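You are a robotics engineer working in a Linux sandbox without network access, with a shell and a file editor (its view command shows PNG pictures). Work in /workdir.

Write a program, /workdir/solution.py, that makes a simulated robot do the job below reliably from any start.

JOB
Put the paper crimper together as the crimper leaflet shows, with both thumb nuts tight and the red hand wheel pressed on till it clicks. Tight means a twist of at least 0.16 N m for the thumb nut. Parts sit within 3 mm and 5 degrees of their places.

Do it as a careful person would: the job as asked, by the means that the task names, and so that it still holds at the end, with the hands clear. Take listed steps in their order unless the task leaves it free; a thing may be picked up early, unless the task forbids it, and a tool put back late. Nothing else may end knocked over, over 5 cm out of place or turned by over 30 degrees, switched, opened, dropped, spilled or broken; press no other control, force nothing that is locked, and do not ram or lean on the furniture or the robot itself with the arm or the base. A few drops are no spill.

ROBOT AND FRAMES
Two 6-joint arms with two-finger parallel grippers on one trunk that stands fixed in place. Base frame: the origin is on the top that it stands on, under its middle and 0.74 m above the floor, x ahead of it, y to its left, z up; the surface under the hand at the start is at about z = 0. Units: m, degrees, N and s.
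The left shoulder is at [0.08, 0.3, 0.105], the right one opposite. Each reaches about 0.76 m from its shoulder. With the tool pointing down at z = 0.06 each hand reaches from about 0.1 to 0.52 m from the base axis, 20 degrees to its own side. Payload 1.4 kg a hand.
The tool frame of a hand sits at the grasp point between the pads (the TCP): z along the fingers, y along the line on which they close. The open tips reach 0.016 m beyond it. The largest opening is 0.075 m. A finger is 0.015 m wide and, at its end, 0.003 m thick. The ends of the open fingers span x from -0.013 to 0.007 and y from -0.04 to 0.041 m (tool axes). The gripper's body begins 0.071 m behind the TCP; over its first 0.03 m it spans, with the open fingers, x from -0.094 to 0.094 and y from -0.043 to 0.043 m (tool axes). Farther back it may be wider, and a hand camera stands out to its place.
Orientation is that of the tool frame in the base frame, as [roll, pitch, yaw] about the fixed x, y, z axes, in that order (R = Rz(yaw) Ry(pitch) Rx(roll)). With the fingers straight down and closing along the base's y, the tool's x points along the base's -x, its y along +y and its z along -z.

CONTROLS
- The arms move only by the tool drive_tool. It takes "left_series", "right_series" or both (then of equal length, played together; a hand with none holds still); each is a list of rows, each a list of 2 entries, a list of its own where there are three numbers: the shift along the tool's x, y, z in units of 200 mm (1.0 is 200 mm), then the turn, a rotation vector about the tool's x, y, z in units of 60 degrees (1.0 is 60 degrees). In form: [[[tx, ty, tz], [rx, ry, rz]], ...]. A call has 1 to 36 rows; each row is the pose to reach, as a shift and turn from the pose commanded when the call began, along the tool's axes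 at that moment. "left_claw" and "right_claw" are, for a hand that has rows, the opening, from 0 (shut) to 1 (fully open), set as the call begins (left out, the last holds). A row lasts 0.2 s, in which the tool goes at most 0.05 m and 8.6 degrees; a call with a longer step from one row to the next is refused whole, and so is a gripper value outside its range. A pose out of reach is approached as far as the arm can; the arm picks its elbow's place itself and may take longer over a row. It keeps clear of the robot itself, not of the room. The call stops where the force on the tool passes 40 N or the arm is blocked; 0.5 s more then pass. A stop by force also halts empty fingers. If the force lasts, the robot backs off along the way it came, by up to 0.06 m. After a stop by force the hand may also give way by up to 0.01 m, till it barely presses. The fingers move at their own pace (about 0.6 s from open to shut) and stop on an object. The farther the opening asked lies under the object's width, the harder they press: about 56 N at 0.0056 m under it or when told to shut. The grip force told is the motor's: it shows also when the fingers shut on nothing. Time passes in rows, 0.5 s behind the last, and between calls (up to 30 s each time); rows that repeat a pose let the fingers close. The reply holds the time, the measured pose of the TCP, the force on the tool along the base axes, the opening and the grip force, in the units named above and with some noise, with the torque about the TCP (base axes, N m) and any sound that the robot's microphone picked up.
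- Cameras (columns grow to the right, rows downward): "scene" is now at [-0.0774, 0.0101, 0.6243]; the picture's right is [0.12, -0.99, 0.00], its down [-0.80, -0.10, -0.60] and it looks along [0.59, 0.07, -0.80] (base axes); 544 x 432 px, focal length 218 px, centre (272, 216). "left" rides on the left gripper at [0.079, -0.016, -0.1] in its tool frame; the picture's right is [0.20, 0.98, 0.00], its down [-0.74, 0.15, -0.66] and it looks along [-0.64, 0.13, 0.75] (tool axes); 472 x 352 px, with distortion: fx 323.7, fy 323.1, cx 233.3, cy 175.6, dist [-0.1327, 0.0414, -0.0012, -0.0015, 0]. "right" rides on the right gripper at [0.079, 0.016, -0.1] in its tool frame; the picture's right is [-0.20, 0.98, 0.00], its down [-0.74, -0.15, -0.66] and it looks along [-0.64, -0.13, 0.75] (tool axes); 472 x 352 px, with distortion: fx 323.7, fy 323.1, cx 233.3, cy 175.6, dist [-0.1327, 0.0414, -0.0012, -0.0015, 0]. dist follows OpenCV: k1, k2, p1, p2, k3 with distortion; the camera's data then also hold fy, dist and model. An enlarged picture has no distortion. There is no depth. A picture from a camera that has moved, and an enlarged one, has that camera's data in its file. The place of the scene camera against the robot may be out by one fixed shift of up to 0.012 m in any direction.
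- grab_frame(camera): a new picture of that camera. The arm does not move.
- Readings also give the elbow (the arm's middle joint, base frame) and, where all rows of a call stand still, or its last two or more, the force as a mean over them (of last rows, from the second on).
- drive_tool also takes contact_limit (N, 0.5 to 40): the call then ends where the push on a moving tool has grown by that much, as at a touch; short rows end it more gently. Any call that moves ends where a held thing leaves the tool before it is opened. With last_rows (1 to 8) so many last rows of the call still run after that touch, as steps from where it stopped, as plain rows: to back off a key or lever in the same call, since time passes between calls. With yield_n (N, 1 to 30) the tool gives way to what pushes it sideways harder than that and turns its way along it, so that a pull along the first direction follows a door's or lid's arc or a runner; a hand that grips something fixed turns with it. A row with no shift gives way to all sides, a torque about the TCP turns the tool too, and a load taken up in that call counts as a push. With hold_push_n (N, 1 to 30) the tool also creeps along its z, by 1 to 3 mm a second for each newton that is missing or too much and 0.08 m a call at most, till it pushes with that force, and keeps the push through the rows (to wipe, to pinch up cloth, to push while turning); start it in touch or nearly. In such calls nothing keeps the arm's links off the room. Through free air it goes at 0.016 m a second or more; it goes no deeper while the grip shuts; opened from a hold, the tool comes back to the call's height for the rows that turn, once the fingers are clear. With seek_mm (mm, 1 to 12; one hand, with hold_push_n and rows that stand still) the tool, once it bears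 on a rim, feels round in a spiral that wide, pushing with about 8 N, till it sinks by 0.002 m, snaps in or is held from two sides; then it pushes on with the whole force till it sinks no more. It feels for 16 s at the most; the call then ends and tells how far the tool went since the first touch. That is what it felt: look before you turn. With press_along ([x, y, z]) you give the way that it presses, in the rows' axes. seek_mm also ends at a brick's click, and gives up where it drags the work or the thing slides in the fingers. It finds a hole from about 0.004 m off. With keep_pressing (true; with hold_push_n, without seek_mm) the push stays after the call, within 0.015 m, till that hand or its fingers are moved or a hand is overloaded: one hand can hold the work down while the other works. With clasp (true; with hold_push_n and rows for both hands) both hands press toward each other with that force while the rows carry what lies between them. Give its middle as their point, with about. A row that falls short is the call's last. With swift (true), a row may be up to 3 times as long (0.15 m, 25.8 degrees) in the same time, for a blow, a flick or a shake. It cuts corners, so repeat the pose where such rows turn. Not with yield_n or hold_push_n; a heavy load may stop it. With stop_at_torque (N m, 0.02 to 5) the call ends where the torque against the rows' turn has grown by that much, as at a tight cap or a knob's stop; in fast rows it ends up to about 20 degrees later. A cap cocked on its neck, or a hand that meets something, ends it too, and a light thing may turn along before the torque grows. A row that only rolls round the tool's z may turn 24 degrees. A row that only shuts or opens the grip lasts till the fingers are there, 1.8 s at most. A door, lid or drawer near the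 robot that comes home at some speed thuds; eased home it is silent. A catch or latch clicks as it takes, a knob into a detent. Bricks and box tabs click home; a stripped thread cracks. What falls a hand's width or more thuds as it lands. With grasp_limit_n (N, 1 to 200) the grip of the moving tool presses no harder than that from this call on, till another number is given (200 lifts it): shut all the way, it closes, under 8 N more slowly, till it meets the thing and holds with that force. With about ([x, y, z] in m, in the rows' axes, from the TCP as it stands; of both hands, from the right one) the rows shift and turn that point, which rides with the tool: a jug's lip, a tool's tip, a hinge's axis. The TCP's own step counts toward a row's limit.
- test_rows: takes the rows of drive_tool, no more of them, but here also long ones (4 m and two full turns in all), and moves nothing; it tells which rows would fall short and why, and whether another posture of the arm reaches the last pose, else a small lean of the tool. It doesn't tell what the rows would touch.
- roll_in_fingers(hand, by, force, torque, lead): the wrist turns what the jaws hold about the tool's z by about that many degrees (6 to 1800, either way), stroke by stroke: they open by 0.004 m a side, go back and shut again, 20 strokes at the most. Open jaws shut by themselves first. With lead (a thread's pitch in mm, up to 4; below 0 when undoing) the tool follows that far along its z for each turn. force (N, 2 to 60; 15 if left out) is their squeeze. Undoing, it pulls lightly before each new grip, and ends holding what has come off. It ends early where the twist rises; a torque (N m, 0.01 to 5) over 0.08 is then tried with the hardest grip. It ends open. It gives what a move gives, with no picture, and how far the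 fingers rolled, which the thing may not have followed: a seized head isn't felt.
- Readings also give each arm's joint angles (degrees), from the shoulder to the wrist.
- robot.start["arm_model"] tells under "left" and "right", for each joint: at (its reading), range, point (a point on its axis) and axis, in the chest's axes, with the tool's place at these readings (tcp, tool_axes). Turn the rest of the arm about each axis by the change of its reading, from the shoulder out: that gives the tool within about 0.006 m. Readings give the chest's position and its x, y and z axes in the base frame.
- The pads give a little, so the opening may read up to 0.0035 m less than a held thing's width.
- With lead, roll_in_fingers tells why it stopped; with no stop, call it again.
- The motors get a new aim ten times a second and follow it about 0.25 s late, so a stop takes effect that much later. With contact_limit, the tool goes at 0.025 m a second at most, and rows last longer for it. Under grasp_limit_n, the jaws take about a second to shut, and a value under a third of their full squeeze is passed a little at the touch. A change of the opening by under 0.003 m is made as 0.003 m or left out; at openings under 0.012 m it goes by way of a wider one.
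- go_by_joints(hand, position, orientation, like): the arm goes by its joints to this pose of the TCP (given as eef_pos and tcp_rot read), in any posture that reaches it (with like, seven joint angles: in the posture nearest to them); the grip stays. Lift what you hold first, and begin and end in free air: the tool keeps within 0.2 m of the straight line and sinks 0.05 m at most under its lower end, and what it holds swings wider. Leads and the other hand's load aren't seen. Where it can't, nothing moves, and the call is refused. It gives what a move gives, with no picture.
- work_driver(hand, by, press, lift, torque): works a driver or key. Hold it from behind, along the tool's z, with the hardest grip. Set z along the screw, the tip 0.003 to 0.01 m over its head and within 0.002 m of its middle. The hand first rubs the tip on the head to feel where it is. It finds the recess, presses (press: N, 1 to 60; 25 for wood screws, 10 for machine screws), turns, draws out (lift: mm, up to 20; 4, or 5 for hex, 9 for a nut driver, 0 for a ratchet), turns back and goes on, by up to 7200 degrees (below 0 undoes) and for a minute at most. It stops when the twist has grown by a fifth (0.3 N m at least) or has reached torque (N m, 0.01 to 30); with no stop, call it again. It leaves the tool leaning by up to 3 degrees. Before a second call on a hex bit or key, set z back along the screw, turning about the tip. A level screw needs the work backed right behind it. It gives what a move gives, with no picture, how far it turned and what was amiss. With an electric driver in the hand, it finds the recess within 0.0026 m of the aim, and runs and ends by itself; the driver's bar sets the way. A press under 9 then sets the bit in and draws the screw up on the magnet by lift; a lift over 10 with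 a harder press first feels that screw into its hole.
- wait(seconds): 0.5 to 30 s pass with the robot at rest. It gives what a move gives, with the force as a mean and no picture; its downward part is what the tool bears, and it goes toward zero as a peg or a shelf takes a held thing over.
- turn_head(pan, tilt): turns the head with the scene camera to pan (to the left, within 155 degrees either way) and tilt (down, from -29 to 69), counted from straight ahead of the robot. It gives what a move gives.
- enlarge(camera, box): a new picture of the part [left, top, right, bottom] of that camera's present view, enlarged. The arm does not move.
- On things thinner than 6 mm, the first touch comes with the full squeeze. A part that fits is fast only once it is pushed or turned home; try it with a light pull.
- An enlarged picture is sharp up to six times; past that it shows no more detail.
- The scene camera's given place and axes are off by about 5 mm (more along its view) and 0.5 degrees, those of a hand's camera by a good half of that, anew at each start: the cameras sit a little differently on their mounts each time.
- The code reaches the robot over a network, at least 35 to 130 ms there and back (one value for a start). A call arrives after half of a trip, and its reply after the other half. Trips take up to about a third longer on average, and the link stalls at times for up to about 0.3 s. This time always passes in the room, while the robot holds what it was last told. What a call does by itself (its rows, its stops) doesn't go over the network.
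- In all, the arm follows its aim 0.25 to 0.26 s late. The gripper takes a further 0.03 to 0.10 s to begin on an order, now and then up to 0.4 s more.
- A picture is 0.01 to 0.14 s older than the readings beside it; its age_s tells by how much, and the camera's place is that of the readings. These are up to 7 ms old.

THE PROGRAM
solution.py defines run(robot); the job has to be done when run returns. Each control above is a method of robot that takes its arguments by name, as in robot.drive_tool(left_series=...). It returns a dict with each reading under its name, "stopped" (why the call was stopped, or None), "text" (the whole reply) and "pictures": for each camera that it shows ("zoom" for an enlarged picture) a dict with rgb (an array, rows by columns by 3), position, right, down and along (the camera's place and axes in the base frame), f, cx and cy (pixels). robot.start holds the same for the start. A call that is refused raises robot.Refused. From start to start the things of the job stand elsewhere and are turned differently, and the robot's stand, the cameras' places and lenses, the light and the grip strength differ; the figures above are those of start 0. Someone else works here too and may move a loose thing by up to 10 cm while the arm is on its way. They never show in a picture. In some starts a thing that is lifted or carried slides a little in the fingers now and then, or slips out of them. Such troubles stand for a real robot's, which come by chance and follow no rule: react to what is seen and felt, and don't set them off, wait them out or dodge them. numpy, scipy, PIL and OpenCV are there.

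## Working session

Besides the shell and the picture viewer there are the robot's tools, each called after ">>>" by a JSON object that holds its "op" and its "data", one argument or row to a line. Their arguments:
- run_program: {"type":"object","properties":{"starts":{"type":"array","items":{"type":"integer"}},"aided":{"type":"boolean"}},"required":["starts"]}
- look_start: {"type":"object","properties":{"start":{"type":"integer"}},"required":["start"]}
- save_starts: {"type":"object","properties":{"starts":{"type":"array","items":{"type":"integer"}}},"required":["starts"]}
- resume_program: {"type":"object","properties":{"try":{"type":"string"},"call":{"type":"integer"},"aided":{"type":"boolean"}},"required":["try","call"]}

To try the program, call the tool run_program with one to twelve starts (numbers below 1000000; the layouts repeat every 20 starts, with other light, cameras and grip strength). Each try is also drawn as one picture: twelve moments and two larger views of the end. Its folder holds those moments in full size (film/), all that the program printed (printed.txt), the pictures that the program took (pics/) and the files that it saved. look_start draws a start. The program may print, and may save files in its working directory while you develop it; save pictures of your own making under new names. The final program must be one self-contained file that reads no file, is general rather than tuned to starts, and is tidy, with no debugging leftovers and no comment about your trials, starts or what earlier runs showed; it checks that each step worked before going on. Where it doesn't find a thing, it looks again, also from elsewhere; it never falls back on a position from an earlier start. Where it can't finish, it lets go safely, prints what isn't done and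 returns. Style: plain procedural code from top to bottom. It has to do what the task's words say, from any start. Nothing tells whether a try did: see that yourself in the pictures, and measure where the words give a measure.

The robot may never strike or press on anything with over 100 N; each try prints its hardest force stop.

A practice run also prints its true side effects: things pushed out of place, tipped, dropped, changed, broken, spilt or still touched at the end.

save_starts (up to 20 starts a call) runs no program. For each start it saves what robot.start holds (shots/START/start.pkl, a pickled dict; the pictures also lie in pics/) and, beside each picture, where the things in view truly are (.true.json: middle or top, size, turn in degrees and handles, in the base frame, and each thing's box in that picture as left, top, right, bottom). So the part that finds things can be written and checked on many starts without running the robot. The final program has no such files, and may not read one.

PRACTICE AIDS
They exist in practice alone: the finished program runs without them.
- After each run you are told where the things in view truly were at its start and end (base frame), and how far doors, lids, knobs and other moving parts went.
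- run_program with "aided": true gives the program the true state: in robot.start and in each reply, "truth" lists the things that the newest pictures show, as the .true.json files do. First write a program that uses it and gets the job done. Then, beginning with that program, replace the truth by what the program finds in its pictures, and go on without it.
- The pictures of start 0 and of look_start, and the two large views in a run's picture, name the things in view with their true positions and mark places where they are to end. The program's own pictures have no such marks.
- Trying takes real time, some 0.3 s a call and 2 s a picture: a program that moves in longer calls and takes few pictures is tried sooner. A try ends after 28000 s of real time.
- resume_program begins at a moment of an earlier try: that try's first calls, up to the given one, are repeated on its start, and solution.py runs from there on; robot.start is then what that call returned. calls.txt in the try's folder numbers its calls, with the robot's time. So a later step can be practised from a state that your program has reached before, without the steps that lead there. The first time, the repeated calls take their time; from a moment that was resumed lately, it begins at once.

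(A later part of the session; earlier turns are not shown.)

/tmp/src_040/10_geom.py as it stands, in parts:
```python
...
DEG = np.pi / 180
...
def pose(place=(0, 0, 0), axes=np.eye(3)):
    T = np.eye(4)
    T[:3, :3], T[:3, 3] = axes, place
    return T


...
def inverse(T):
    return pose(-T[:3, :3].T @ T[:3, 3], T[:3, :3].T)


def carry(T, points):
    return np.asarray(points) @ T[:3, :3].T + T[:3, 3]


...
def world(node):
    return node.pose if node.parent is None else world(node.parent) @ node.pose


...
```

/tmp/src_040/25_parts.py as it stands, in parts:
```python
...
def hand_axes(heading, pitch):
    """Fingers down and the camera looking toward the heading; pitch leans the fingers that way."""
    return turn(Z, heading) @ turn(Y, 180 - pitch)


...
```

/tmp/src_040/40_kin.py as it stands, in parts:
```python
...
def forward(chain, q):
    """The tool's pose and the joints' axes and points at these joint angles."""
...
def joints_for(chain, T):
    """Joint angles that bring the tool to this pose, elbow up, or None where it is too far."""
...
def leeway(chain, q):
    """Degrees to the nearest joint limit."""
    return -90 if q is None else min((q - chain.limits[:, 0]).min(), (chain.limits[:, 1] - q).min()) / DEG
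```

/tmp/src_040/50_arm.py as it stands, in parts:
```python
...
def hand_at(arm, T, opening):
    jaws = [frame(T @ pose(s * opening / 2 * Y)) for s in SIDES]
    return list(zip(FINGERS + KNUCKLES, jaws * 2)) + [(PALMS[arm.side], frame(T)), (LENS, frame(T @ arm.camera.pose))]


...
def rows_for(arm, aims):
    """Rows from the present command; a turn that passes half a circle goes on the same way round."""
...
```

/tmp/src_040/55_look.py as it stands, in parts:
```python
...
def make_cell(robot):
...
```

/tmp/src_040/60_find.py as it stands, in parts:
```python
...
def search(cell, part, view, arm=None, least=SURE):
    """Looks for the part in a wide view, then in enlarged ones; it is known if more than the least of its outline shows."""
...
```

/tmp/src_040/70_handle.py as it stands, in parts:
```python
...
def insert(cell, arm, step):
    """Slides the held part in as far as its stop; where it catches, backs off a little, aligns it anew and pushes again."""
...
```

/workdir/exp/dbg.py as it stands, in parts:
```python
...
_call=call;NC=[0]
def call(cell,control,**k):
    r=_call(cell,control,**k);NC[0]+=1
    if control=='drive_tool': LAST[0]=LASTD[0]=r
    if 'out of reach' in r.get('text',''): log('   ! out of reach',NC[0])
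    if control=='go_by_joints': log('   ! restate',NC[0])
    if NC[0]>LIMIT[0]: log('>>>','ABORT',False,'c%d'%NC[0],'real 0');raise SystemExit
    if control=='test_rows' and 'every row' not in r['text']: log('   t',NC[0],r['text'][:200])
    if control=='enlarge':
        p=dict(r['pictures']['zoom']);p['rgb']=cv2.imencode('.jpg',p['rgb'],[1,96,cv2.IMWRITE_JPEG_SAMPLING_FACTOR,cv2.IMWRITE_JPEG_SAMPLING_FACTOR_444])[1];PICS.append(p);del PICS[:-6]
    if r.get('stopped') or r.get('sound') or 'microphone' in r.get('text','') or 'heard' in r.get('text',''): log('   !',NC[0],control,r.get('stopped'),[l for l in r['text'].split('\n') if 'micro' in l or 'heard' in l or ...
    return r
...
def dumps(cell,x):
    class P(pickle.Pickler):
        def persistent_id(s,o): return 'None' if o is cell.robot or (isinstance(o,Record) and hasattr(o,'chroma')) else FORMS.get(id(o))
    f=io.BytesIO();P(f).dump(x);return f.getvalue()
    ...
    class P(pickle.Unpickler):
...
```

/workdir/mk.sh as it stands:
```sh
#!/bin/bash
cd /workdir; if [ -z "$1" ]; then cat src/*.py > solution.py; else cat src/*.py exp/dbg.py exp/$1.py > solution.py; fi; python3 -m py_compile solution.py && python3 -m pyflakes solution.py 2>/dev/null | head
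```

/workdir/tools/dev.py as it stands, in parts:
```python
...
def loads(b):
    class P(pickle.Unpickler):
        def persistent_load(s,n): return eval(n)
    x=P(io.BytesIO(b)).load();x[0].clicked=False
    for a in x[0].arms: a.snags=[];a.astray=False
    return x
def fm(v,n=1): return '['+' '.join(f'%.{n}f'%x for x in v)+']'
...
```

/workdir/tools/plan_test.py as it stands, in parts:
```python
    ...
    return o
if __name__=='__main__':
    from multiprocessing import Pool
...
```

View /workdir/runs/042_start32/film.png

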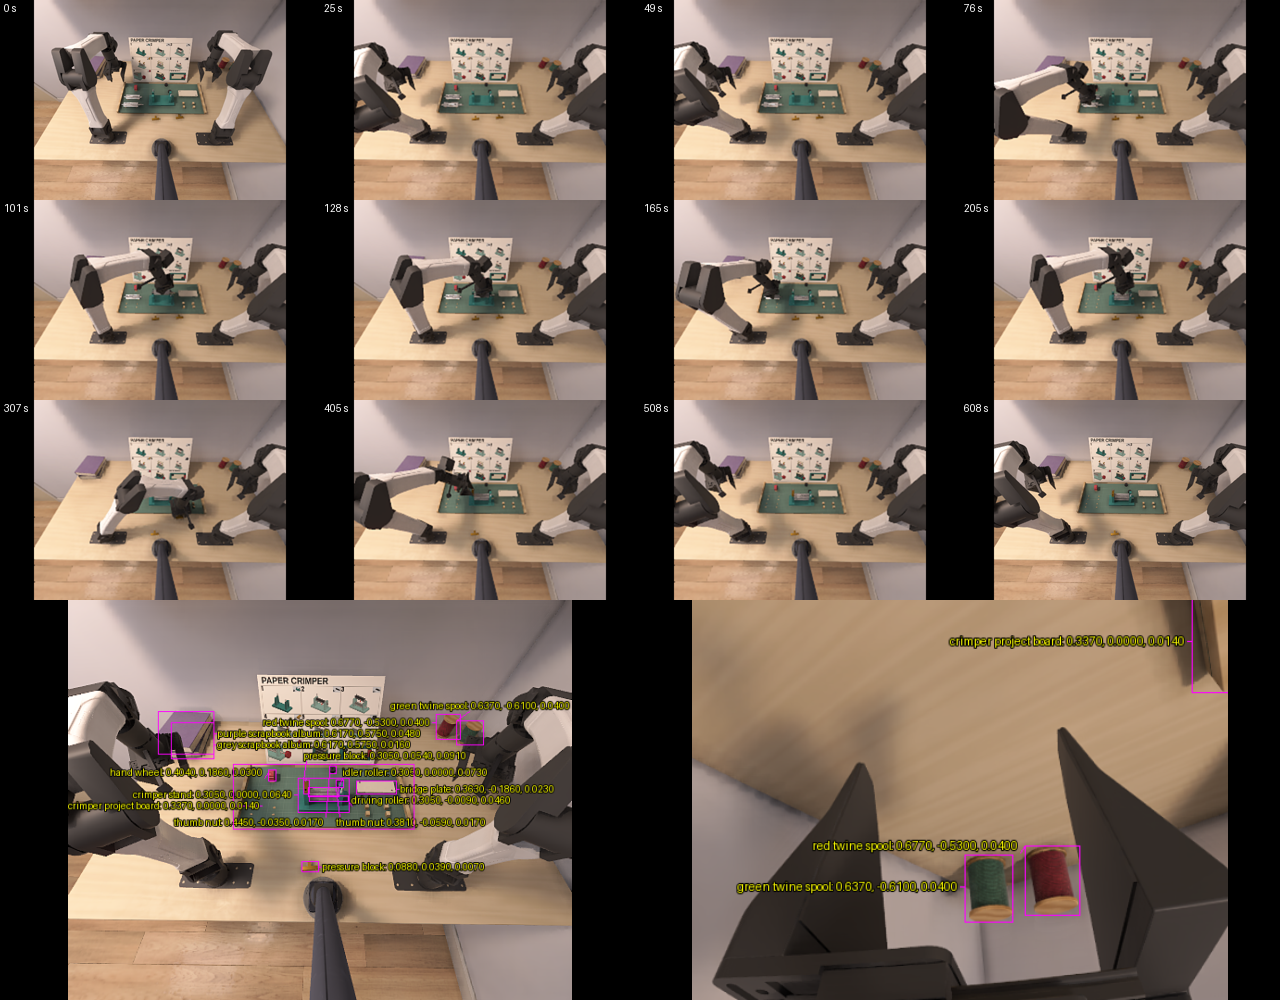

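```bash
cd /workdir; grep -E '^> (search|choose)' runs/040_start21/log.txt | cut -c1-150 | head -24; grep -E '^> (search|choose|take)' runs/042_start32/log.txt | cut -c1-150 | head -24; ls runs/*/reach.pkl; python3 - <<'EOF'
import json
d=json.load(open('/workdir/start0/pics/000_scene.true.json')) if __import__('os').path.exists('/workdir/start0/pics/000_scene.true.json') else None
import glob
f=sorted(glob.glob('/workdir/shots/100/pics/*scene*.true.json'))
d=json.load(open(f[0]))
print([x for x in (d if isinstance(d,list) else d.get('things',d)) if 'leaf' in str(x)])
EOF
```

```text
> search c16 driving roller True [-42 199 26 0 0 -0] cpu7
> search c17 idler roller True [20 195 26 0 -0 -0] cpu4
> search c18 bridge plate True [57 -186 23 -0 -0 -0] cpu5
> search c19 hand wheel True [98 185 31 -0 0 -0] cpu1
> search c20 pressure block True [6 -115 29 -16 36 45] cpu2
> search c21 pressure block True [-82 -131 29 0 0 93] cpu1
> search c22 thumb nut True [88 -8 17 0 0 0] cpu1
> search c23 thumb nut True [124 -119 17 0 0 0] cpu1
> choose c55 driving roller direct left c2.4 w27 -90/25>-90/25 op 16 16 from [-42 199 26 0 0 -0] cpu0
> choose c129 idler roller direct left c2.7 w27 -90/25>-90/25 op 16 16 from [20 195 26 0 -0 -0] cpu0
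> choose c189 left pressure block direct left c3.2 w14 -87/15>-0/15 op 16 16 from [-82 -131 29 0 0 93] cpu2
> search c198 pressure block False [9 -128 29 0 -0 95] cpu1
> search c205 pressure block True [-69 -58 28 31 29 -91] cpu1
> choose c205 left pressure block stage[-150 -120 20 0 -0 90] right c6.3 w14 85/33>90/-5 op 16 16 from [-69 -58 28 31 29 -91] cpu28
> choose c259 left pressure block direct left c3.1 w14 -90/15>-0/15 op 16 16 from [-152 -120 20 0 0 91] cpu2
> choose c329 right pressure block stage[-11 200 30 0 -0 30] right c10.7 w14 47/17>30/55 op 11 16 from [6 -115 29 -16 36 45] cpu19
> choose c380 right pressure block direct left c3.8 w14 30/30>-0/30 op 16 16 from [-11 200 29 -0 0 31] cpu0
> choose c475 bridge plate direct right c2.8 w50 90/20>90/20 op 16 16 from [58 -186 23 -0 -0 0] cpu0
> choose c550 left thumb nut direct left c3.2 w26 -75/15>-30/15 op 16 16 from [88 -8 17 0 0 0] cpu1
> choose c701 right thumb nut direct right c3.0 w26 30/20>60/20 op 16 16 from [124 -119 17 0 0 0] cpu0
> choose c859 hand wheel direct right c4.8 w39 90/50>89/50 op 16 16 from [96 186 31 0 -0 0] cpu2
> search c16 driving roller True [-42 199 26 0 -0 -0] cpu5
> search c17 idler roller True [20 195 26 0 -0 0] cpu3
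> search c18 bridge plate True [57 -186 23 -0 -0 -0] cpu3
> search c19 hand wheel True [98 186 30 -0 -0 -0] cpu1
> search c20 pressure block True [-133 36 7 71 -66 -66] cpu2
> search c21 pressure block True [-121 -113 7 73 -64 -64] cpu1
> search c22 thumb nut True [139 -35 17 -0 -0 0] cpu1
> search c24 thumb nut True [76 -59 17 -0 -0 0] cpu1
> choose c56 driving roller direct left c2.5 w27 -90/25>-90/25 op 16 16 from [-42 199 26 0 -0 -0] cpu0
> take c75 True cpu3
> choose c152 idler roller direct left c2.8 w27 -90/25>-90/25 op 16 16 from [20 195 26 0 -0 0] cpu0
> take c169 True cpu3
> choose c217 left pressure block stage[-11 200 17 0 -127 -127] left c22.1 w46 5/0>-90/0 op 16 16 from [-133 36 7 71 -66 -66] cpu91
> search c227 pressure block False [-133 36 7 71 -66 -66] cpu0
> take c227 False cpu3
> search c234 pressure block False [-133 36 7 71 -66 -66] cpu0
> choose c234 left pressure block stage[-11 200 17 0 -127 -127] left c22.5 w46 7/5>-90/5 op 16 16 from [-121 -114 7 73 -64 -64] cpu40
> take c257 True cpu3
> search c292 pressure block False [-133 36 7 71 -66 -66] cpu0
> choose c292 left pressure block direct left c15.3 w46 91/-30>-90/60 op 16 16 from [-11 197 17 1 -127 -127] cpu1
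> take c309 True cpu2
> search c385 pressure block False [-133 36 7 71 -66 -66] cpu0
> choose c385 right pressure block NONE cpu0
> search c390 pressure block False [-133 36 7 71 -66 -66] cpu0
runs/038_start0/reach.pkl
[{'name': 'crimper leaflet', 'centre': [0.589, -0.053, 0.133], 'size': [0.42, 0.193, 0.265], 'yaw': -87.0, 'tilt': 0, 'foot_top_z': [0.0, 0.265], 'box': [137, 58, 298, 188]}]
```

```bash
cd /workdir; ls runs/042_start43/pics | tail -8; ls runs/042_start43/*.pkl | grep -v '/[LF]'; tail -12 runs/042_start43/log.txt | cut -c1-170; cat tools/dev.py | head -40
```

```text
685_zoom.json
685_zoom.png
686_zoom.json
686_zoom.png
691_zoom.json
691_zoom.png
692_zoom.json
692_zoom.png
runs/042_start43/s0.pkl
runs/042_start43/s1.pkl
runs/042_start43/s2.pkl
runs/042_start43/s3.pkl
runs/042_start43/s3_2.pkl
runs/042_start43/s4.pkl
runs/042_start43/s5.pkl
> twist c624 h-0.2 to -18 lag 2.3  M[-0.16 0.02 0.34] F[3 3 2] w24.0 cpu0
> twist c626 h-0.2 to -30 lag 3.6  M[0.13 0.26 0.59] F[4 2 1] w24.0 cpu0
> stroke c626 7.447934229687645 cpu0
> twist c628 h0.0 to -26 lag -0.2  M[0.01 0.08 -0.05] F[1 1 -0] w41.8 cpu0
 L55 c631 thumb ok sup 1.00/109 0.96/109 0.97/50 0.87/68 dT [-0.4 0.5 -0.4 -0.0 0.0 0.1] dP [-0.9 0.9 0.2 -0.2 0.3 -0.4] at [15.8 54.4 117.2 -0.4 0.1 74.6]
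> screw c631 True cpu4
   s [0.0 0.0 28.0] short [-0.0 -0.4 -1.1 -0.0 0.0 0.0] F [-2 -4 -3]  w 41.8
 L56 c637 thumb ok sup 0.98/108 0.98/108 0.99/101 0.94/102 dT [0.1 0.0 -0.2 -0.0 0.0 -0.1] dP [-0.5 0.9 0.4 0.2 0.3 0.1] at [15.9 54.8 117.4 -0.0 0.4 75.1]
> check_seat c637 True cpu0
> free_hand c637 None cpu0
>>> left thumb nut True c637 real 529
> review bridg 0.45/264 thumb 1.00/110 False stand [0.6 0.0 0.0 -0.0 0.0 -0.1]
import sys,pickle,glob,time
for _f in sorted(glob.glob('/workdir/src/[1-8]*.py')): exec(compile(open(_f).read(),_f,'exec'))
np.set_printoptions(precision=2,suppress=True,linewidth=170)
U=np.r_[[1000]*3,[57.3]*3]
def toolpose(rd,h): return pose(rd[h+'_eef_pos'],Rotation.from_euler('xyz',rd[h+'_tcp_rot'],degrees=True).as_matrix())
def draw(view,things,others=(),s=1.25):
    im=cv2.resize(np.ascontiguousarray(view.rgb[:,:,::-1]).astype(np.uint8),None,fx=s,fy=s,interpolation=cv2.INTER_CUBIC)
    for th in things:
        l=outline(view,th,others)
        for (u,v),r in zip(l.uv*s,l.rim): im[int(v),int(u)]=(0,0,255) if r else (255,0,0);im[int(v),int(u)-1]=(0,255,255)
    return im
def tile(ims,cols,out='/workdir/view/a.png'):
    h=max(i.shape[0] for i in ims);w=max(i.shape[1] for i in ims);r=(len(ims)+cols-1)//cols
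    M=np.zeros((h*r,w*cols,3),np.uint8)
    for k,i in enumerate(ims): M[k//cols*h:k//cols*h+i.shape[0],k%cols*w:k%cols*w+i.shape[1]]=i
    cv2.imwrite(out,M)
import json
class Mosaic:
    """fake robot: enlarge from a 6x mosaic"""
    def __init__(s,n):
        s.cell,M,s.full=pickle.load(open(f'/workdir/runs/010_start{n}/mosaic.pkl','rb'))
        f=s.full;s.big=cv2.resize(f['rgb'],None,fx=6,fy=6,interpolation=cv2.INTER_CUBIC);s.n=0
        for b,p in M:
            k=6*f['f']/p['f'];A=np.array([[k,0,6*f['cx']-k*p['cx']+.5*k-.5],[0,k,6*f['cy']-k*p['cy']+.5*k-.5]])
            w=cv2.warpAffine(p['rgb'],A,s.big.shape[1::-1],flags=cv2.INTER_CUBIC);m=cv2.erode(cv2.warpAffine(np.ones(p['rgb'].shape[:2],np.uint8),A,s.big.shape[1::-1]),np.ones((7,7)))>0
            s.big[m]=w[m]
        c=s.cell;c.robot=s;c.clicked=False;c.parts=make_parts();c.board=frame(c.stand.pose);c.fixture=[(form,c.stand) for form in (STAND,MAT,STUDS,RAILS,PEGS)]
        for a in c.arms: a.touching=False;a.snags=[]
        pass;c.room=[(form,c.stand) for form in (RISERS,BOARD,TABLE,LEAFLET)]+c.room[-1:]
        s.truth=json.load(open(glob.glob(f'/workdir/shots/{n}/pics/*scene.true.json')[0]))['things']
    def enlarge(s,camera,box):
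        s.n+=1;p=dict(s.full);k=544/(box[2]-box[0]);c=s.big[6*box[1]:6*box[3],6*box[0]:6*box[2]]
        p['rgb']=cv2.resize(c,None,fx=k/6,fy=k/6,interpolation=cv2.INTER_AREA if k<6 else cv2.INTER_CUBIC);p['f']*=k;p['cx']=(p['cx']-box[0])*k;p['cy']=(p['cy']-box[1])*k
        return {'pictures':{'zoom':p}}
import io
def loads(b):
    class P(pickle.Unpickler):
        def persistent_load(s,n): return eval(n)
    x=P(io.BytesIO(b)).load();x[0].clicked=False
    for a in x[0].arms: a.snags=[];a.astray=False
```

```bash
cd /workdir; python3 -c "
import cv2,numpy as np
ims=[cv2.imread('runs/042_start43/pics/%d_zoom.png'%i) for i in (691,692)]
cv2.imwrite('/tmp/v.png',np.hstack(ims))
a=cv2.imread('runs/042_start43/pics/692_zoom.png');print([a[y,x][::-1] for x,y in ((270,150),(100,400),(300,130))])"; sed -n '40,80p' tools/dev.py
```

```text
[array([251, 237, 207], dtype=uint8), array([115, 142, 121], dtype=uint8), array([246, 230, 201], dtype=uint8)]
    for a in x[0].arms: a.snags=[];a.astray=False
    return x
def fm(v,n=1): return '['+' '.join(f'%.{n}f'%x for x in v)+']'
VIEWS=[];_photo=photo
def photo(*a):
    v=_photo(*a);VIEWS.append(v);del VIEWS[:-3];return v
class Replay:
    def __init__(s,pics): s.pics=list(pics)
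    def enlarge(s,**k):
        p=dict(s.pics.pop(0));p['rgb']=cv2.imdecode(p['rgb'],1);return {'pictures':{'zoom':p}}
def relook(d,k):
    st,pics=pickle.load(open(f'/workdir/runs/{d}/L{k:03d}.pkl','rb'));cell,arm,part,points,a=loads(st);cell.robot=Replay(pics)
    T0=true_pose(arm,arm.q);P0=part.frame.pose;ok=look(cell,arm,part,points,*a);o=surroundings(cell)
    sp=[support([v],[part.thing],o) for v in VIEWS]+[support(VIEWS[:2],cell.fixture,o)];W=inverse(cell.stand.pose)@world(part.frame)
    print(d[-7:],k,part.name[:5],'ok' if ok else 'FAIL',' '.join('%.2f/%d'%x for x in sp),'dT',fm(gap(T0,arm.tool.pose)*U),'dP',fm(own_gap(P0,part.frame.pose)*U),'at',fm(gap(np.eye(4),W)*U))
    return cell,arm,part
```

View /tmp/v.png

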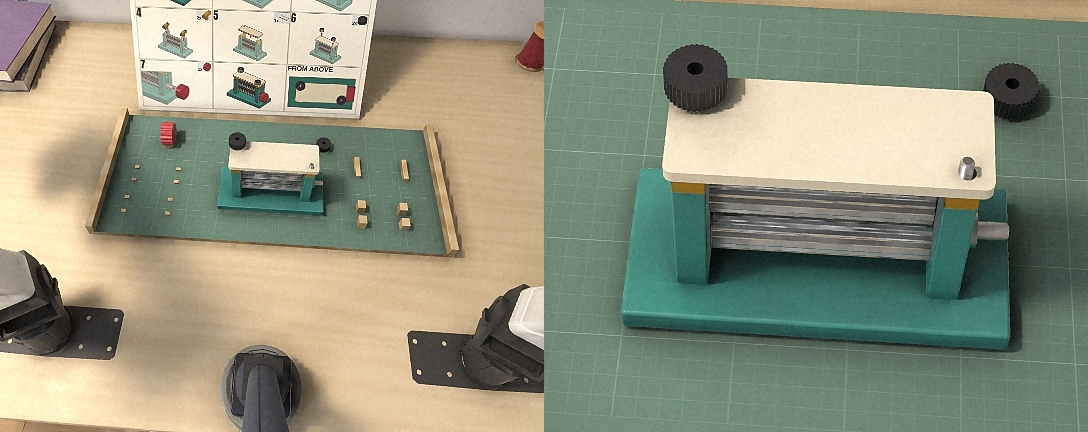

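```bash
cd /workdir; python3 - <<'EOF'
import sys;sys.path.insert(0,'tools')
from dev import *
out=pickle.load(open('runs/038_start0/reach.pkl','rb'))
import collections,re
c=collections.Counter(re.sub(r'[-\d.]+','N',t)[:260] for *_,t in out)
for k,v in c.most_common(6): print(v,k,'\n')
for az,rel,pitch,Ts,t in out:
    if 'every row' not in t and az>=55 and pitch in (-10,15,40): print(az,rel,pitch,len(Ts),fm(Ts[0][:3,3]*1e3,0),fm(Ts[-1][:3,3]*1e3,0),t[:150].replace('\n',' '))
EOF
```

```text
18 every row is in reach 

15 right hand would fall short: row N, N, N, N, N (row N: the arm would meet the robot's body; short by N m and N degrees; no clear posture reaches the last pose from here) 

15 right hand would fall short: row N, N, N, N, N, N, N, N, N, N, N, N, N, N, N, N, N, N, N, N, N, N, N, N, N, N, N, N, N, N, N (row N: the arm would meet the robot's body; short by N m and N degrees; no clear posture reaches the last pose from here) 

6 right hand would fall short: row N (row N: the arm would meet the robot's body; short by N m and N degrees; no clear posture reaches the last pose from here; it does with the tool turned by [N, N, N] degrees about the base axes) 

5 right hand would fall short: row N, N, N, N, N, N, N, N, N (row N: the arm would meet the robot's body; short by N m and N degrees; no clear posture reaches the last pose from here) 

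5 right hand would fall short: row N, N, N, N (row N: the arm would meet the robot's body; short by N m and N degrees; no clear posture reaches the last pose from here; it does with the tool turned by [N, N, N] degrees about the base axes) 

55 0 -10 31 [266 -5 25] [112 -226 25] right hand would fall short: row 30, 31, 32, 33, 34, 35 (row 30: the arm would meet the robot's body; short by 0.008 m and 0.0 degrees; no clear postu
55 0 15 31 [266 -5 25] [112 -226 25] right hand would fall short: row 24, 25, 26, 27, 28, 29, 30, 31, 32, 33, 34, 35 (row 24: the arm would meet the robot's body; short by 0.007 m and 0.0
55 0 40 29 [266 -5 25] [122 -211 25] right hand would fall short: row 18, 19, 20, 21, 22, 23, 24, 25, 26, 27, 28, 29, 30, 31, 32, 33 (row 18: the arm would meet the robot's body; short by
55 50 -10 31 [266 -5 25] [112 -226 25] right hand would fall short: row 30, 31, 32, 33, 34, 35 (row 30: the arm would meet the robot's body; short by 0.008 m and 0.0 degrees; no clear postu
55 50 15 31 [266 -5 25] [112 -226 25] right hand would fall short: row 29, 30, 31, 32, 33, 34, 35 (row 29: the arm would meet the robot's body; short by 0.006 m and 0.0 degrees; no clear p
55 50 40 31 [266 -5 25] [112 -226 25] right hand would fall short: row 28, 29, 30, 31, 32, 33, 34, 35 (row 28: the arm would meet the robot's body; short by 0.008 m and 0.0 degrees; no cle
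55 -50 -10 31 [266 -5 25] [112 -226 25] right hand would fall short: row 35 (row 35: the arm would meet the robot's body; short by 0.003 m and 0.0 degrees; no clear posture reaches the last 
55 -50 15 31 [266 -5 25] [112 -226 25] right hand would fall short: row 32, 33, 34, 35 (row 32: the arm would meet the robot's body; short by 0.008 m and 0.0 degrees; no clear posture reach
55 -50 40 31 [266 -5 25] [112 -226 25] right hand would fall short: row 31, 32, 33, 34, 35 (row 31: the arm would meet the robot's body; short by 0.007 m and 0.0 degrees; no clear posture r
55 100 -10 31 [266 -5 25] [112 -226 25] right hand would fall short: row 27, 28, 29, 30, 31, 32, 33, 34, 35 (row 27: the arm would meet the robot's body; short by 0.007 m and 0.0 degrees; no
55 100 15 31 [266 -5 25] [112 -226 25] right hand would fall short: row 29, 30, 31, 32, 33, 34, 35 (row 29: the arm would meet the robot's body; short by 0.011 m and 0.0 degrees; no clear p
55 -100 -10 31 [266 -5 25] [112 -226 25] right hand would fall short: row 30, 31, 32, 33, 34, 35 (row 30: the arm would meet the robot's body; short by 0.009 m and 0.0 degrees; no clear postu
55 -100 15 31 [266 -5 25] [112 -226 25] right hand would fall short: row 29, 30, 31, 32, 33, 34, 35 (row 29: the arm would meet the robot's body; short by 0.008 m and 0.0 degrees; no clear p
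80 0 -10 31 [122 55 25] [76 -211 25] right hand would fall short: row 30, 31, 32, 33, 34, 35 (row 30: the arm would meet the robot's body; short by 0.008 m and 0.0 degrees; no clear postu
80 0 15 31 [122 55 25] [76 -211 25] right hand would fall short: row 24, 25, 26, 27, 28, 29, 30, 31, 32, 33, 34, 35 (row 24: the arm would meet the robot's body; short by 0.006 m and 0.0
80 0 40 29 [122 55 25] [79 -194 25] right hand would fall short: row 17, 18, 19, 20, 21, 22, 23, 24, 25, 26, 27, 28, 29, 30, 31, 32, 33 (row 17: the arm would meet the robot's body; shor
80 50 -10 31 [122 55 25] [76 -211 25] right hand would fall short: row 9, 10, 11, 12, 13, 14, 15, 16, 17, 18, 19, 20, 21, 22, 23, 24, 25, 26, 27, 28, 29, 30, 31, 32, 33, 34, 35 (row 9: the
80 50 15 31 [122 55 25] [76 -211 25] right hand would fall short: row 11, 12, 13, 14, 15, 16, 17, 18, 19, 20, 21, 22, 23, 24, 25, 26, 27, 28, 29, 30, 31, 32, 33, 34, 35 (row 11: the arm w
80 50 40 31 [122 55 25] [76 -211 25] right hand would fall short: row 26, 27, 28, 29, 30, 31, 32, 33, 34, 35 (row 26: the arm would meet the robot's body; short by 0.01 m and 0.0 degrees;
80 -50 -10 31 [122 55 25] [76 -211 25] right hand would fall short: row 31, 32, 33, 34, 35 (row 31: the arm would meet the robot's body; short by 0.008 m and 0.0 degrees; no clear posture r
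80 -50 15 31 [122 55 25] [76 -211 25] right hand would fall short: row 5, 6, 7, 8, 9, 10, 11, 12, 13, 14, 15, 16, 17, 18, 19, 20, 21, 22, 23, 24, 25, 26, 27, 28, 29, 30, 31, 32, 33, 34, 35
80 -50 40 31 [122 55 25] [76 -211 25] right hand would fall short: row 5, 6, 7, 8, 9, 10, 11, 12, 13, 14, 15, 16, 17, 18, 19, 20, 21, 22, 23, 24, 25, 26, 27, 28, 29, 30, 31, 32, 33, 34, 35
80 100 -10 31 [122 55 25] [76 -211 25] right hand would fall short: row 5, 6, 7, 8, 9, 10, 11, 12, 13, 14, 15, 16, 17, 18, 19, 20, 21, 22, 23, 24, 25, 26, 27, 28, 29, 30, 31, 32, 33, 34, 35
80 100 15 31 [122 55 25] [76 -211 25] right hand would fall short: row 27, 28, 29, 30, 31, 32, 33, 34, 35 (row 27: the arm would meet the robot's body; short by 0.007 m and 0.0 degrees; no
80 -100 -10 31 [122 55 25] [76 -211 25] right hand would fall short: row 27, 28, 29, 30, 31, 32, 33, 34, 35 (row 27: the arm would meet the robot's body; short by 0.006 m and 0.0 degrees; no
80 -100 15 31 [122 55 25] [76 -211 25] right hand would fall short: row 14, 15, 16, 17, 18, 19, 20, 21, 22, 23, 24, 25, 26, 27, 28, 29, 30, 31, 32, 33, 34, 35 (row 14: the arm would meet th
100 0 -10 31 [-3 55 25] [44 -211 25] right hand would fall short: row 5, 6, 7, 8, 9, 10, 11, 12, 13, 14, 15, 16, 17, 18, 19, 20, 21, 22, 23, 24, 25, 26, 27, 28, 29, 30, 31, 32, 33, 34, 35
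100 0 15 31 [-3 55 25] [44 -211 25] right hand would fall short: row 5, 6, 7, 8, 9, 10, 11, 12, 13, 14, 15, 16, 17, 18, 19, 20, 21, 22, 23, 24, 25, 26, 27, 28, 29, 30, 31, 32, 33, 34, 35
100 0 40 29 [-3 55 25] [41 -194 25] right hand would fall short: row 5, 6, 7, 8, 9, 10, 11, 12, 13, 14, 15, 16, 17, 18, 19, 20, 21, 22, 23, 24, 25, 26, 27, 28, 29, 30, 31, 32, 33 (row 5:
100 50 -10 31 [-3 55 25] [44 -211 25] right hand would fall short: row 5, 6, 7, 8, 9, 10, 11, 12, 13, 14, 15, 16, 17, 18, 19, 20, 21, 22, 23, 24, 25, 26, 27, 28, 29, 30, 31, 32, 33, 34, 35
100 50 15 31 [-3 55 25] [44 -211 25] right hand would fall short: row 5, 6, 7, 8, 9, 10, 11, 12, 13, 14, 15, 16, 17, 18, 19, 20, 21, 22, 23, 24, 25, 26, 27, 28, 29, 30, 31, 32, 33, 34, 35
100 50 40 31 [-3 55 25] [44 -211 25] right hand would fall short: row 5, 6, 7, 8, 9, 10, 11, 12, 13, 14, 15, 16, 17, 18, 19, 20, 21, 22, 23, 24, 25, 26, 27, 28, 29, 30, 31, 32, 33, 34, 35
100 -50 -10 31 [-3 55 25] [44 -211 25] right hand would fall short: row 5, 6, 7, 8, 9, 10, 11, 12, 13, 14, 15, 16, 17, 18, 19, 20, 21, 22, 23, 24, 25, 26, 27, 28, 29, 30, 31, 32, 33, 34, 35
100 -50 15 31 [-3 55 25] [44 -211 25] right hand would fall short: row 5, 6, 7, 8, 9, 10, 11, 12, 13, 14, 15, 16, 17, 18, 19, 20, 21, 22, 23, 24, 25, 26, 27, 28, 29, 30, 31, 32, 33, 34, 35
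100 -50 40 31 [-3 55 25] [44 -211 25] right hand would fall short: row 4, 5, 6, 7, 8, 9, 10, 11, 12, 13, 14, 15, 16, 17, 18, 19, 20, 21, 22, 23, 24, 25, 26, 27, 28, 29, 30, 31, 32, 33, 34,
100 100 -10 31 [-3 55 25] [44 -211 25] right hand would fall short: row 4, 5, 6, 7, 8, 9, 10, 11, 12, 13, 14, 15, 16, 17, 18, 19, 20, 21, 22, 23, 24, 25, 26, 27, 28, 29, 30, 31, 32, 33, 34,
100 100 15 31 [-3 55 25] [44 -211 25] right hand would fall short: row 5, 6, 7, 8, 9, 10, 11, 12, 13, 14, 15, 16, 17, 18, 19, 20, 21, 22, 23, 24, 25, 26, 27, 28, 29, 30, 31, 32, 33, 34, 35
100 100 40 2 [-3 55 25] [-1 46 25] right hand would fall short: row 5, 6 (row 5: the arm would meet the robot's body; short by 0.073 m and 21.0 degrees; no clear posture reaches the las
100 -100 -10 31 [-3 55 25] [44 -211 25] right hand would fall short: row 5, 6, 7, 8, 9, 10, 11, 12, 13, 14, 15, 16, 17, 18, 19, 20, 21, 22, 23, 24, 25, 26, 27, 28, 29, 30, 31, 32, 33, 34, 35
100 -100 15 31 [-3 55 25] [44 -211 25] right hand would fall short: row 5, 6, 7, 8, 9, 10, 11, 12, 13, 14, 15, 16, 17, 18, 19, 20, 21, 22, 23, 24, 25, 26, 27, 28, 29, 30, 31, 32, 33, 34, 35
100 -100 40 2 [-3 55 25] [-1 46 25] right hand would fall short: row 5, 6 (row 5: the arm would meet the robot's body; short by 0.079 m and 12.0 degrees; no clear posture reaches the las
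```

```bash
cd /workdir; cat > exp/e41.py <<'EOF'

import re
def run(robot):
    cell=make_cell(robot);arm=cell.arms[1];out=[]
    print(np.round(arm.chain.limits/DEG))
    for y,z,h,pitch in product((-0.16,-0.1,-0.05,0,0.05,0.1),(0.022,),range(-180,180,30),(-40,-20,0,20,45)):
        Ts=[pose((x,y,z),hand_axes(h,pitch)) for x in np.arange(0.19,0.04,-0.005)]
        qs=[joints_for(arm.chain,T) for T in Ts]
        ok=[leeway(arm.chain,q)>1 for q in qs]
        if not any(ok): continue
        i0=ok.index(True);i1=i0+(ok[i0:]+[False]).index(False)
        Ts=Ts[i0:i1]
        up=qs[i0]
        pre=[forward(arm.chain,arm.q+(up-arm.q)*k/5)[0] for k in range(1,5)]
        try: t=_call(cell,'test_rows',**rows_for(arm,pre+Ts))['text']
        except robot.Refused as e: t='refused '+str(e)
        out.append((y,z,h,pitch,Ts,t))
    pickle.dump((out,dumps(cell,(cell,))),open('reach.pkl','wb'))
EOF
./mk.sh e41
```

```text
(no output)
```

>>> {"op": "run_program", "data": {
  "starts": [0]
}}

```text
start 0: the program ran to its end; ended at 15 s after 255 calls; force stops 0; side effects: none; picture: runs/043_start0/film.png
truly, at the start (base frame, m): driving roller middle [0.265, 0.14, 0.024], turned 10.0 degrees; idler roller middle [0.327, 0.146, 0.024], turned -5.0 degrees; pressure block middle [0.225, -0.196, 0.023], turned -56.0 degrees; pressure block middle [0.231, -0.116, 0.023], turned 3.0 degrees; bridge plate middle [0.363, -0.236, 0.023], turned -90.0 degrees; thumb nut middle [0.446, -0.154, 0.017], turned -83.0 degrees; thumb nut middle [0.392, -0.035, 0.017], turned -144.0 degrees; hand wheel middle [0.404, 0.136, 0.03], turned -180.0 degrees; crimper project board middle [0.337, -0.05, 0.014], turned -90.0 degrees; crimper stand middle [0.305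, -0.05, 0.064], turned -90.0 degrees; crimper leaflet middle [0.589, -0.053, 0.133], turned -87.0 degrees; purple scrapbook album middle [0.617, 0.525, 0.048], turned -95.0 degrees; grey scrapbook album middle [0.617, 0.525, 0.016], turned -87.0 degrees; red twine spool middle [0.677, -0.58, 0.04], turned 90.0 degrees; green twine spool middle [0.637, -0.66, 0.04], turned 90.0 degrees
truly, at the end (base frame, m): driving roller middle [0.265, 0.14, 0.024], turned 10.0 degrees; idler roller middle [0.327, 0.146, 0.024], turned -5.0 degrees; pressure block middle [0.225, -0.196, 0.023], turned -56.0 degrees; pressure block middle [0.231, -0.116, 0.023], turned 3.0 degrees; bridge plate middle [0.363, -0.236, 0.023], turned -90.0 degrees; thumb nut middle [0.446, -0.154, 0.017], turned -83.0 degrees; thumb nut middle [0.392, -0.035, 0.017], turned -144.0 degrees; hand wheel middle [0.404, 0.136, 0.03], turned -180.0 degrees; crimper project board middle [0.337, -0.05, 0.014], turned -90.0 degrees; crimper stand middle [0.305, -0.05, 0.064], turned -90.0 degrees; crimper leaflet middle [0.589, -0.053, 0.133], turned -87.0 degrees; purple scrapbook album middle [0.617, 0.525, 0.048], turned -95.0 degrees; grey scrapbook album middle [0.617, 0.525, 0.016], turned -87.0 degrees; red twine spool middle [0.677, -0.58, 0.04], turned 90.0 degrees; green twine spool middle [0.637, -0.66, 0.04], turned 90.0 degrees
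[[-148.  173.]
 [ -88.  118.]
 [   2.  175.]
 [ -88.   88.]
 [   2.  178.]
 [-118.  118.]]
```

```bash
cd /workdir; cat > tools/reach2.py <<'EOF'
import sys;sys.path.insert(0,'tools')
from dev import *
import re
out,st=pickle.load(open('runs/043_start0/reach.pkl','rb'));cell,=loads(st);arm=cell.arms[1]
D=[]
for y,z,h,pitch,Ts,t in out:
    m=re.search(r'fall short: row ([\d, ]+)',t);bad=[int(v)-5 for v in m.group(1).replace(',',' ').split()] if m else []
    bad=[b for b in bad if b>=0];k=bad[0] if bad else len(Ts)
    D.append((y,h,pitch,Ts,k))
if __name__=='__main__':
  for y in sorted({d[0] for d in D}):
    print('y',y)
    for pitch in (-40,-20,0,20,45):
        row={d[1]:d for d in D if d[0]==y and d[2]==pitch}
        print('%4d'%pitch,' '.join(('%4d:'%h+('  - ' if row[h][4]==0 else '%3d'%(row[h][3][row[h][4]-1][0,3]*1e3)+('*' if row[h][4]==len(row[h][3]) else ' '))) for h in sorted(row)))
EOF
python3 tools/reach2.py
```

```text
y -0.16
 -40 -180:  -  -150:  -  -120:  -   -90:169   -60:139   -30:114     0: 94    30: 69    60: 44*   90: 74   120:134   150:185 
 -20 -180:  -  -150:  -  -120:  -   -90:169   -60:134   -30:124     0: 99    30: 74    60: 44*   90: 74   120: 89   150:139 
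   0 -180:154  -150:  -   -60:134   -30:129     0:109    30: 79    60:144    90:134   120:129   150:134 
  20 -180:  -   -60:175*  -30:134     0:119    30: 94    60:  -    90:149   120:134   150:129 
  45  -30:169*    0:149    30:  -    60:  -    90:159   120:139   150:  - 
y -0.1
 -40 -180:190  -150:  -  -120:  -   -60:109   -30: 54     0: 44*   30: 44*   60: 74    90:114   120:144   150:180 
 -20 -180:144  -150:  -   -60:109   -30: 49     0: 44*   30: 44*   60: 69    90:114   120:144   150:124 
   0 -180: 69  -150: 44*  -60:144*  -30: 44*    0: 44*   30: 44*   60: 59    90: 94   120: 79   150: 89 
  20 -180: 44*  -30:134     0: 44*   30: 44*   60: 49    90: 89   120: 44*  150: 54 
  45 -180: 44*  -30:180*    0:119    30: 44*   60:  -    90:134   120: 64   150: 44*
y -0.05
 -40 -180:190  -150:144   -60: 94*  -30: 44*    0: 54    30: 74    60:  -   120:159   150:180 
 -20 -180:164  -150:  -   -60:124*  -30: 44*    0: 59    30: 74    60: 89    90:109   120:159   150:159 
   0 -180:124  -150:  -   -60:180*  -30: 84     0: 89    30: 84    60: 89    90:104   120:134   150:119 
  20 -180: 89   -30:129     0:149    30: 89    60: 89    90: 94   120:109   150: 59 
  45 -180:  -   -30:190*    0:  -    30:109    60: 89    90:124   120: 44*  150: 44*
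y 0
 -40 -180:  -  -150:  -   -60:134*  -30: 64     0: 44*   30: 64   150:175 
 -20 -180:154  -150:  -   -60:159*  -30: 64     0: 54    30: 64    60: 89    90:104   120:129   150:180 
   0 -180:124  -150:  -   -30: 69     0:104    30: 89    60: 94    90:104   120:114   150:144 
  20 -180: 79   -30: 99*    0:164    30:124    60:104    90:104   120:109   150:109 
  45 -180: 54     0:  -    30:169    60:119    90:104   120: 99   150: 79 
y 0.05
 -40 -180:180  -150:  -   -60:175*  -30: 74     0: 54   150:149 
 -20 -180:164  -150:  -   -30: 74     0: 59    30: 44*   60: 44*  120: 89   150:149 
   0 -180:129  -150:  -   -30: 84     0: 59    30: 99    60: 79    90: 84   120: 89   150:109 
  20 -180: 89   -30:104*    0: 69    30:154    60: 94    90: 94   120: 89   150: 99 
  45 -180: 64     0:144    30:  -    60:119    90:109   120: 89   150: 84 
y 0.1
 -40 -180:139  -150:  -   -30: 44*    0: 44*
 -20 -180:144  -150:  -   -30: 44*    0: 44*   30: 49   150:159 
   0 -180: 64  -150:  -   -30: 44*    0: 44*   30: 44*   60: 59    90: 44*  120: 44*  150: 44*
  20 -180: 44*  -30:104*    0: 44*   30: 44*   60:119    90: 59   120: 44*  150: 44*
  45 -180: 44*    0: 69    30:175    60:154    90: 74   120: 64   150: 44*
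```

```bash
cd /workdir; cat > tools/reach3.py <<'EOF'
import sys;sys.path.insert(0,'tools')
from reach2 import *
import pickle
print(arm.chain.points*1e3)
# add the older data
old=pickle.load(open('runs/038_start0/reach.pkl','rb'))
for az,rel,pitch,Ts,t in old:
    m=re.search(r'fall short: row ([\d, ]+)',t);bad=[int(v)-5 for v in m.group(1).replace(',',' ').split()] if m else []
    bad=[b for b in bad if b>=0];D.append((None,az+rel,pitch,Ts,bad[0] if bad else len(Ts)))
def feats(T):
    hand=hand_at(arm,T,0.075);P=[np.vstack([carry(world(n),f.probes) for f,n in g]) for g in (hand[:2],hand[2:4],hand[4:5],hand[5:])]
    q=joints_for(arm.chain,T);_,ax,pts=forward(arm.chain,q)
    P.append(pts[2]+np.linspace(0,1,20)[:,None]*(pts[3]-pts[2]));P.append(pts[3]+np.linspace(0,1,8)[:,None]*(arm.chain.wrist*0+carry(T@inverse(arm.chain.tool),arm.chain.wrist)-pts[3]))
    mast=[np.hypot(p[:,0],p[:,1]).min() for p in P]
    sh=[np.hypot(np.hypot(p[:,0]-0.06,p[:,1]+0.3),np.maximum(p[:,2]-0.1,0)).min() for p in P[:4]]
    return np.r_[mast,sh]*1e3
ok=[];bad=[]
for y,h,pitch,Ts,k in D:
    if k>0: ok.append(feats(Ts[k-1]))
    if 0<k<len(Ts): bad.append((feats(Ts[k]),Ts[k],h,pitch))
ok=np.array(ok);print('min over ok',fm(ok.min(0),0));print('5% ok',fm(np.percentile(ok,5,axis=0),0))
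for f,T,h,p in bad[::3]: print(fm(T[:2,3]*1e3,0),h,p,fm(f,0))
EOF
python3 tools/reach3.py
```

```text
[[  59.9 -299.9   64.1]
 [  79.9 -299.7  105. ]
 [ 195.3 -298.4  342.5]
 [ 446.8 -295.7  361.1]
 [ 485.  -295.3  286.3]
 [ 444.8 -295.3  251.8]]
min over ok [38 20 13 2 3 53 53 41 53 45]
5% ok [43 31 31 24 55 81 70 63 75 68]
[150 -160] -180 0 [134 111 128 273 192 192 90 76 95 193]
[135 -160] -60 -40 [192 237 226 198 305 349 80 70 90 160]
[110 -160] -30 -40 [167 207 200 174 300 327 83 82 102 156]
[130 -160] -30 20 [169 160 103 69 190 190 97 92 111 193]
[105 -160] 0 0 [139 138 141 124 219 219 86 85 103 146]
[65 -160] 30 -40 [108 107 127 138 206 207 99 118 136 147]
[90 -160] 30 20 [123 119 139 184 198 184 84 76 84 108]
[70 -160] 90 -20 [77 45 45 189 80 80 133 156 121 93]
[155 -160] 90 45 [181 159 180 309 291 291 102 85 72 60]
[125 -160] 120 0 [132 108 107 266 160 160 104 103 108 94]
[180 -160] 150 -40 [147 113 58 226 84 84 118 117 136 160]
[125 -160] 150 20 [143 119 127 301 217 217 91 89 109 151]
[65 -100] -180 0 [46 36 55 169 102 102 137 136 155 187]
[50 -100] -30 -40 [82 124 115 89 241 241 117 104 123 200]
[115 -100] 0 45 [81 65 67 68 93 93 137 136 155 213]
[55 -100] 60 0 [43 33 53 142 99 99 170 169 156 133]
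[110 -100] 90 -20 [60 46 65 148 109 110 190 213 180 154]
[130 -100] 90 45 [119 97 118 244 250 227 157 139 84 60]
[75 -100] 120 0 [60 39 31 189 82 82 168 167 136 104]
[120 -100] 150 -20 [71 40 20 185 49 49 153 152 171 174]
[185 -50] -180 -40 [96 62 25 177 64 64 201 186 205 250]
[85 -50] -180 20 [38 15 21 195 111 111 192 186 205 253]
[125 -50] -30 20 [111 102 41 25 118 118 198 185 205 303]
[85 -50] 0 0 [79 79 32 17 138 138 188 186 206 257]
[70 -50] 30 -20 [46 51 55 45 148 155 209 208 225 234]
[105 -50] 30 45 [40 32 51 85 124 98 178 166 173 198]
[85 -50] 60 20 [39 34 54 121 115 100 209 200 169 143]
[100 -50] 90 0 [44 36 55 135 100 100 244 244 186 148]
[155 -50] 120 -40 [65 45 64 127 80 111 228 246 264 242]
[105 -50] 120 20 [51 26 37 197 136 129 197 189 168 141]
[115 -50] 150 0 [61 40 31 190 82 82 194 193 211 211]
[120 0] -180 0 [65 47 26 187 76 76 244 236 255 300]
[60 0] -30 -40 [39 83 78 53 193 195 216 197 215 298]
[50 0] 0 -20 [55 75 25 5 142 148 237 236 255 307]
[60 0] 30 -40 [39 83 68 42 151 195 258 266 287 303]
[120 0] 30 20 [80 71 36 28 107 106 243 236 246 246]
[90 0] 60 0 [42 41 51 53 105 118 276 275 248 215]
[100 0] 90 -20 [39 38 58 75 90 140 290 313 277 246]
[100 0] 90 45 [44 36 55 141 165 132 257 239 171 148]
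[105 0] 120 20 [39 27 46 163 114 113 247 239 214 184]
[175 0] 150 -20 [76 43 51 185 85 102 262 261 281 287]
[75 0] 150 45 [50 36 47 187 156 156 224 217 231 231]
[125 50] -180 0 [55 31 31 191 78 95 294 286 305 348]
[70 50] -30 -40 [44 68 82 87 182 191 267 247 265 348]
[50 50] 0 -40 [37 81 88 67 161 197 287 286 306 355]
[65 50] 0 20 [41 32 25 64 51 70 287 286 305 365]
[150 50] 30 20 [131 122 53 20 124 135 300 293 302 290]
[115 50] 60 45 [59 41 39 48 102 76 294 277 240 221]
[105 50] 90 45 [42 41 60 103 130 111 307 289 222 198]
[85 50] 120 20 [38 34 54 120 89 92 298 290 256 224]
[145 50] 150 -20 [65 51 71 152 60 116 305 304 323 318]
[80 50] 150 45 [46 24 47 175 146 150 275 267 280 277]
[60 100] -180 0 [46 36 55 144 27 101 337 336 355 377]
[170 100] 30 45 [159 142 60 44 89 93 340 326 325 329]
[150 100] 60 45 [120 102 65 45 103 102 353 336 291 270]
[60 100] 120 45 [41 37 57 96 99 99 333 316 279 255]
[193 -323] -10 -10 [334 333 328 298 304 427 132 144 96 67]
[157 -317] 40 -35 [286 280 299 321 304 347 61 91 98 78]
[219 -328] 40 40 [339 328 348 396 228 396 88 76 86 93]
[184 -322] -60 40 [333 317 245 217 297 297 53 40 53 106]
[184 -322] 90 15 [299 272 285 441 284 371 66 60 79 148]
[184 -322] -110 15 [311 305 316 311 285 370 66 60 79 172]
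[231 -220] 25 15 [253 249 266 261 297 312 174 167 98 56]
[158 -254] 75 -10 [208 182 197 314 255 255 75 75 73 57]
[141 -262] -25 -10 [268 268 246 211 303 358 58 62 68 81]
[190 -239] 125 -35 [217 183 126 296 162 162 78 77 97 125]
[166 -250] -75 -35 [277 313 308 279 307 427 52 51 72 129]
[117 -219] 55 -35 [170 157 176 217 221 222 93 132 115 91]
[199 -101] 55 40 [158 157 176 209 238 225 207 191 118 89]
[142 -182] 105 15 [164 138 147 309 236 232 87 80 87 79]
[112 -226] 5 -10 [196 195 214 199 284 286 58 62 68 81]
[158 -160] 5 60 [143 130 139 137 163 163 90 76 88 134]
[142 -182] 155 15 [162 135 146 320 231 231 84 77 97 162]
[142 -182] -45 15 [210 203 135 98 229 229 84 77 97 188]
[93 -114] 80 15 [73 50 70 204 160 147 174 167 98 56]
[116 19] 130 -10 [46 37 56 128 68 102 282 281 279 252]
[93 -114] 130 60 [135 150 160 269 269 269 108 94 105 111]
[88 -140] 180 15 [95 77 97 232 163 163 102 95 115 177]
[108 -25] -20 15 [95 88 27 17 110 110 219 210 230 312]
```

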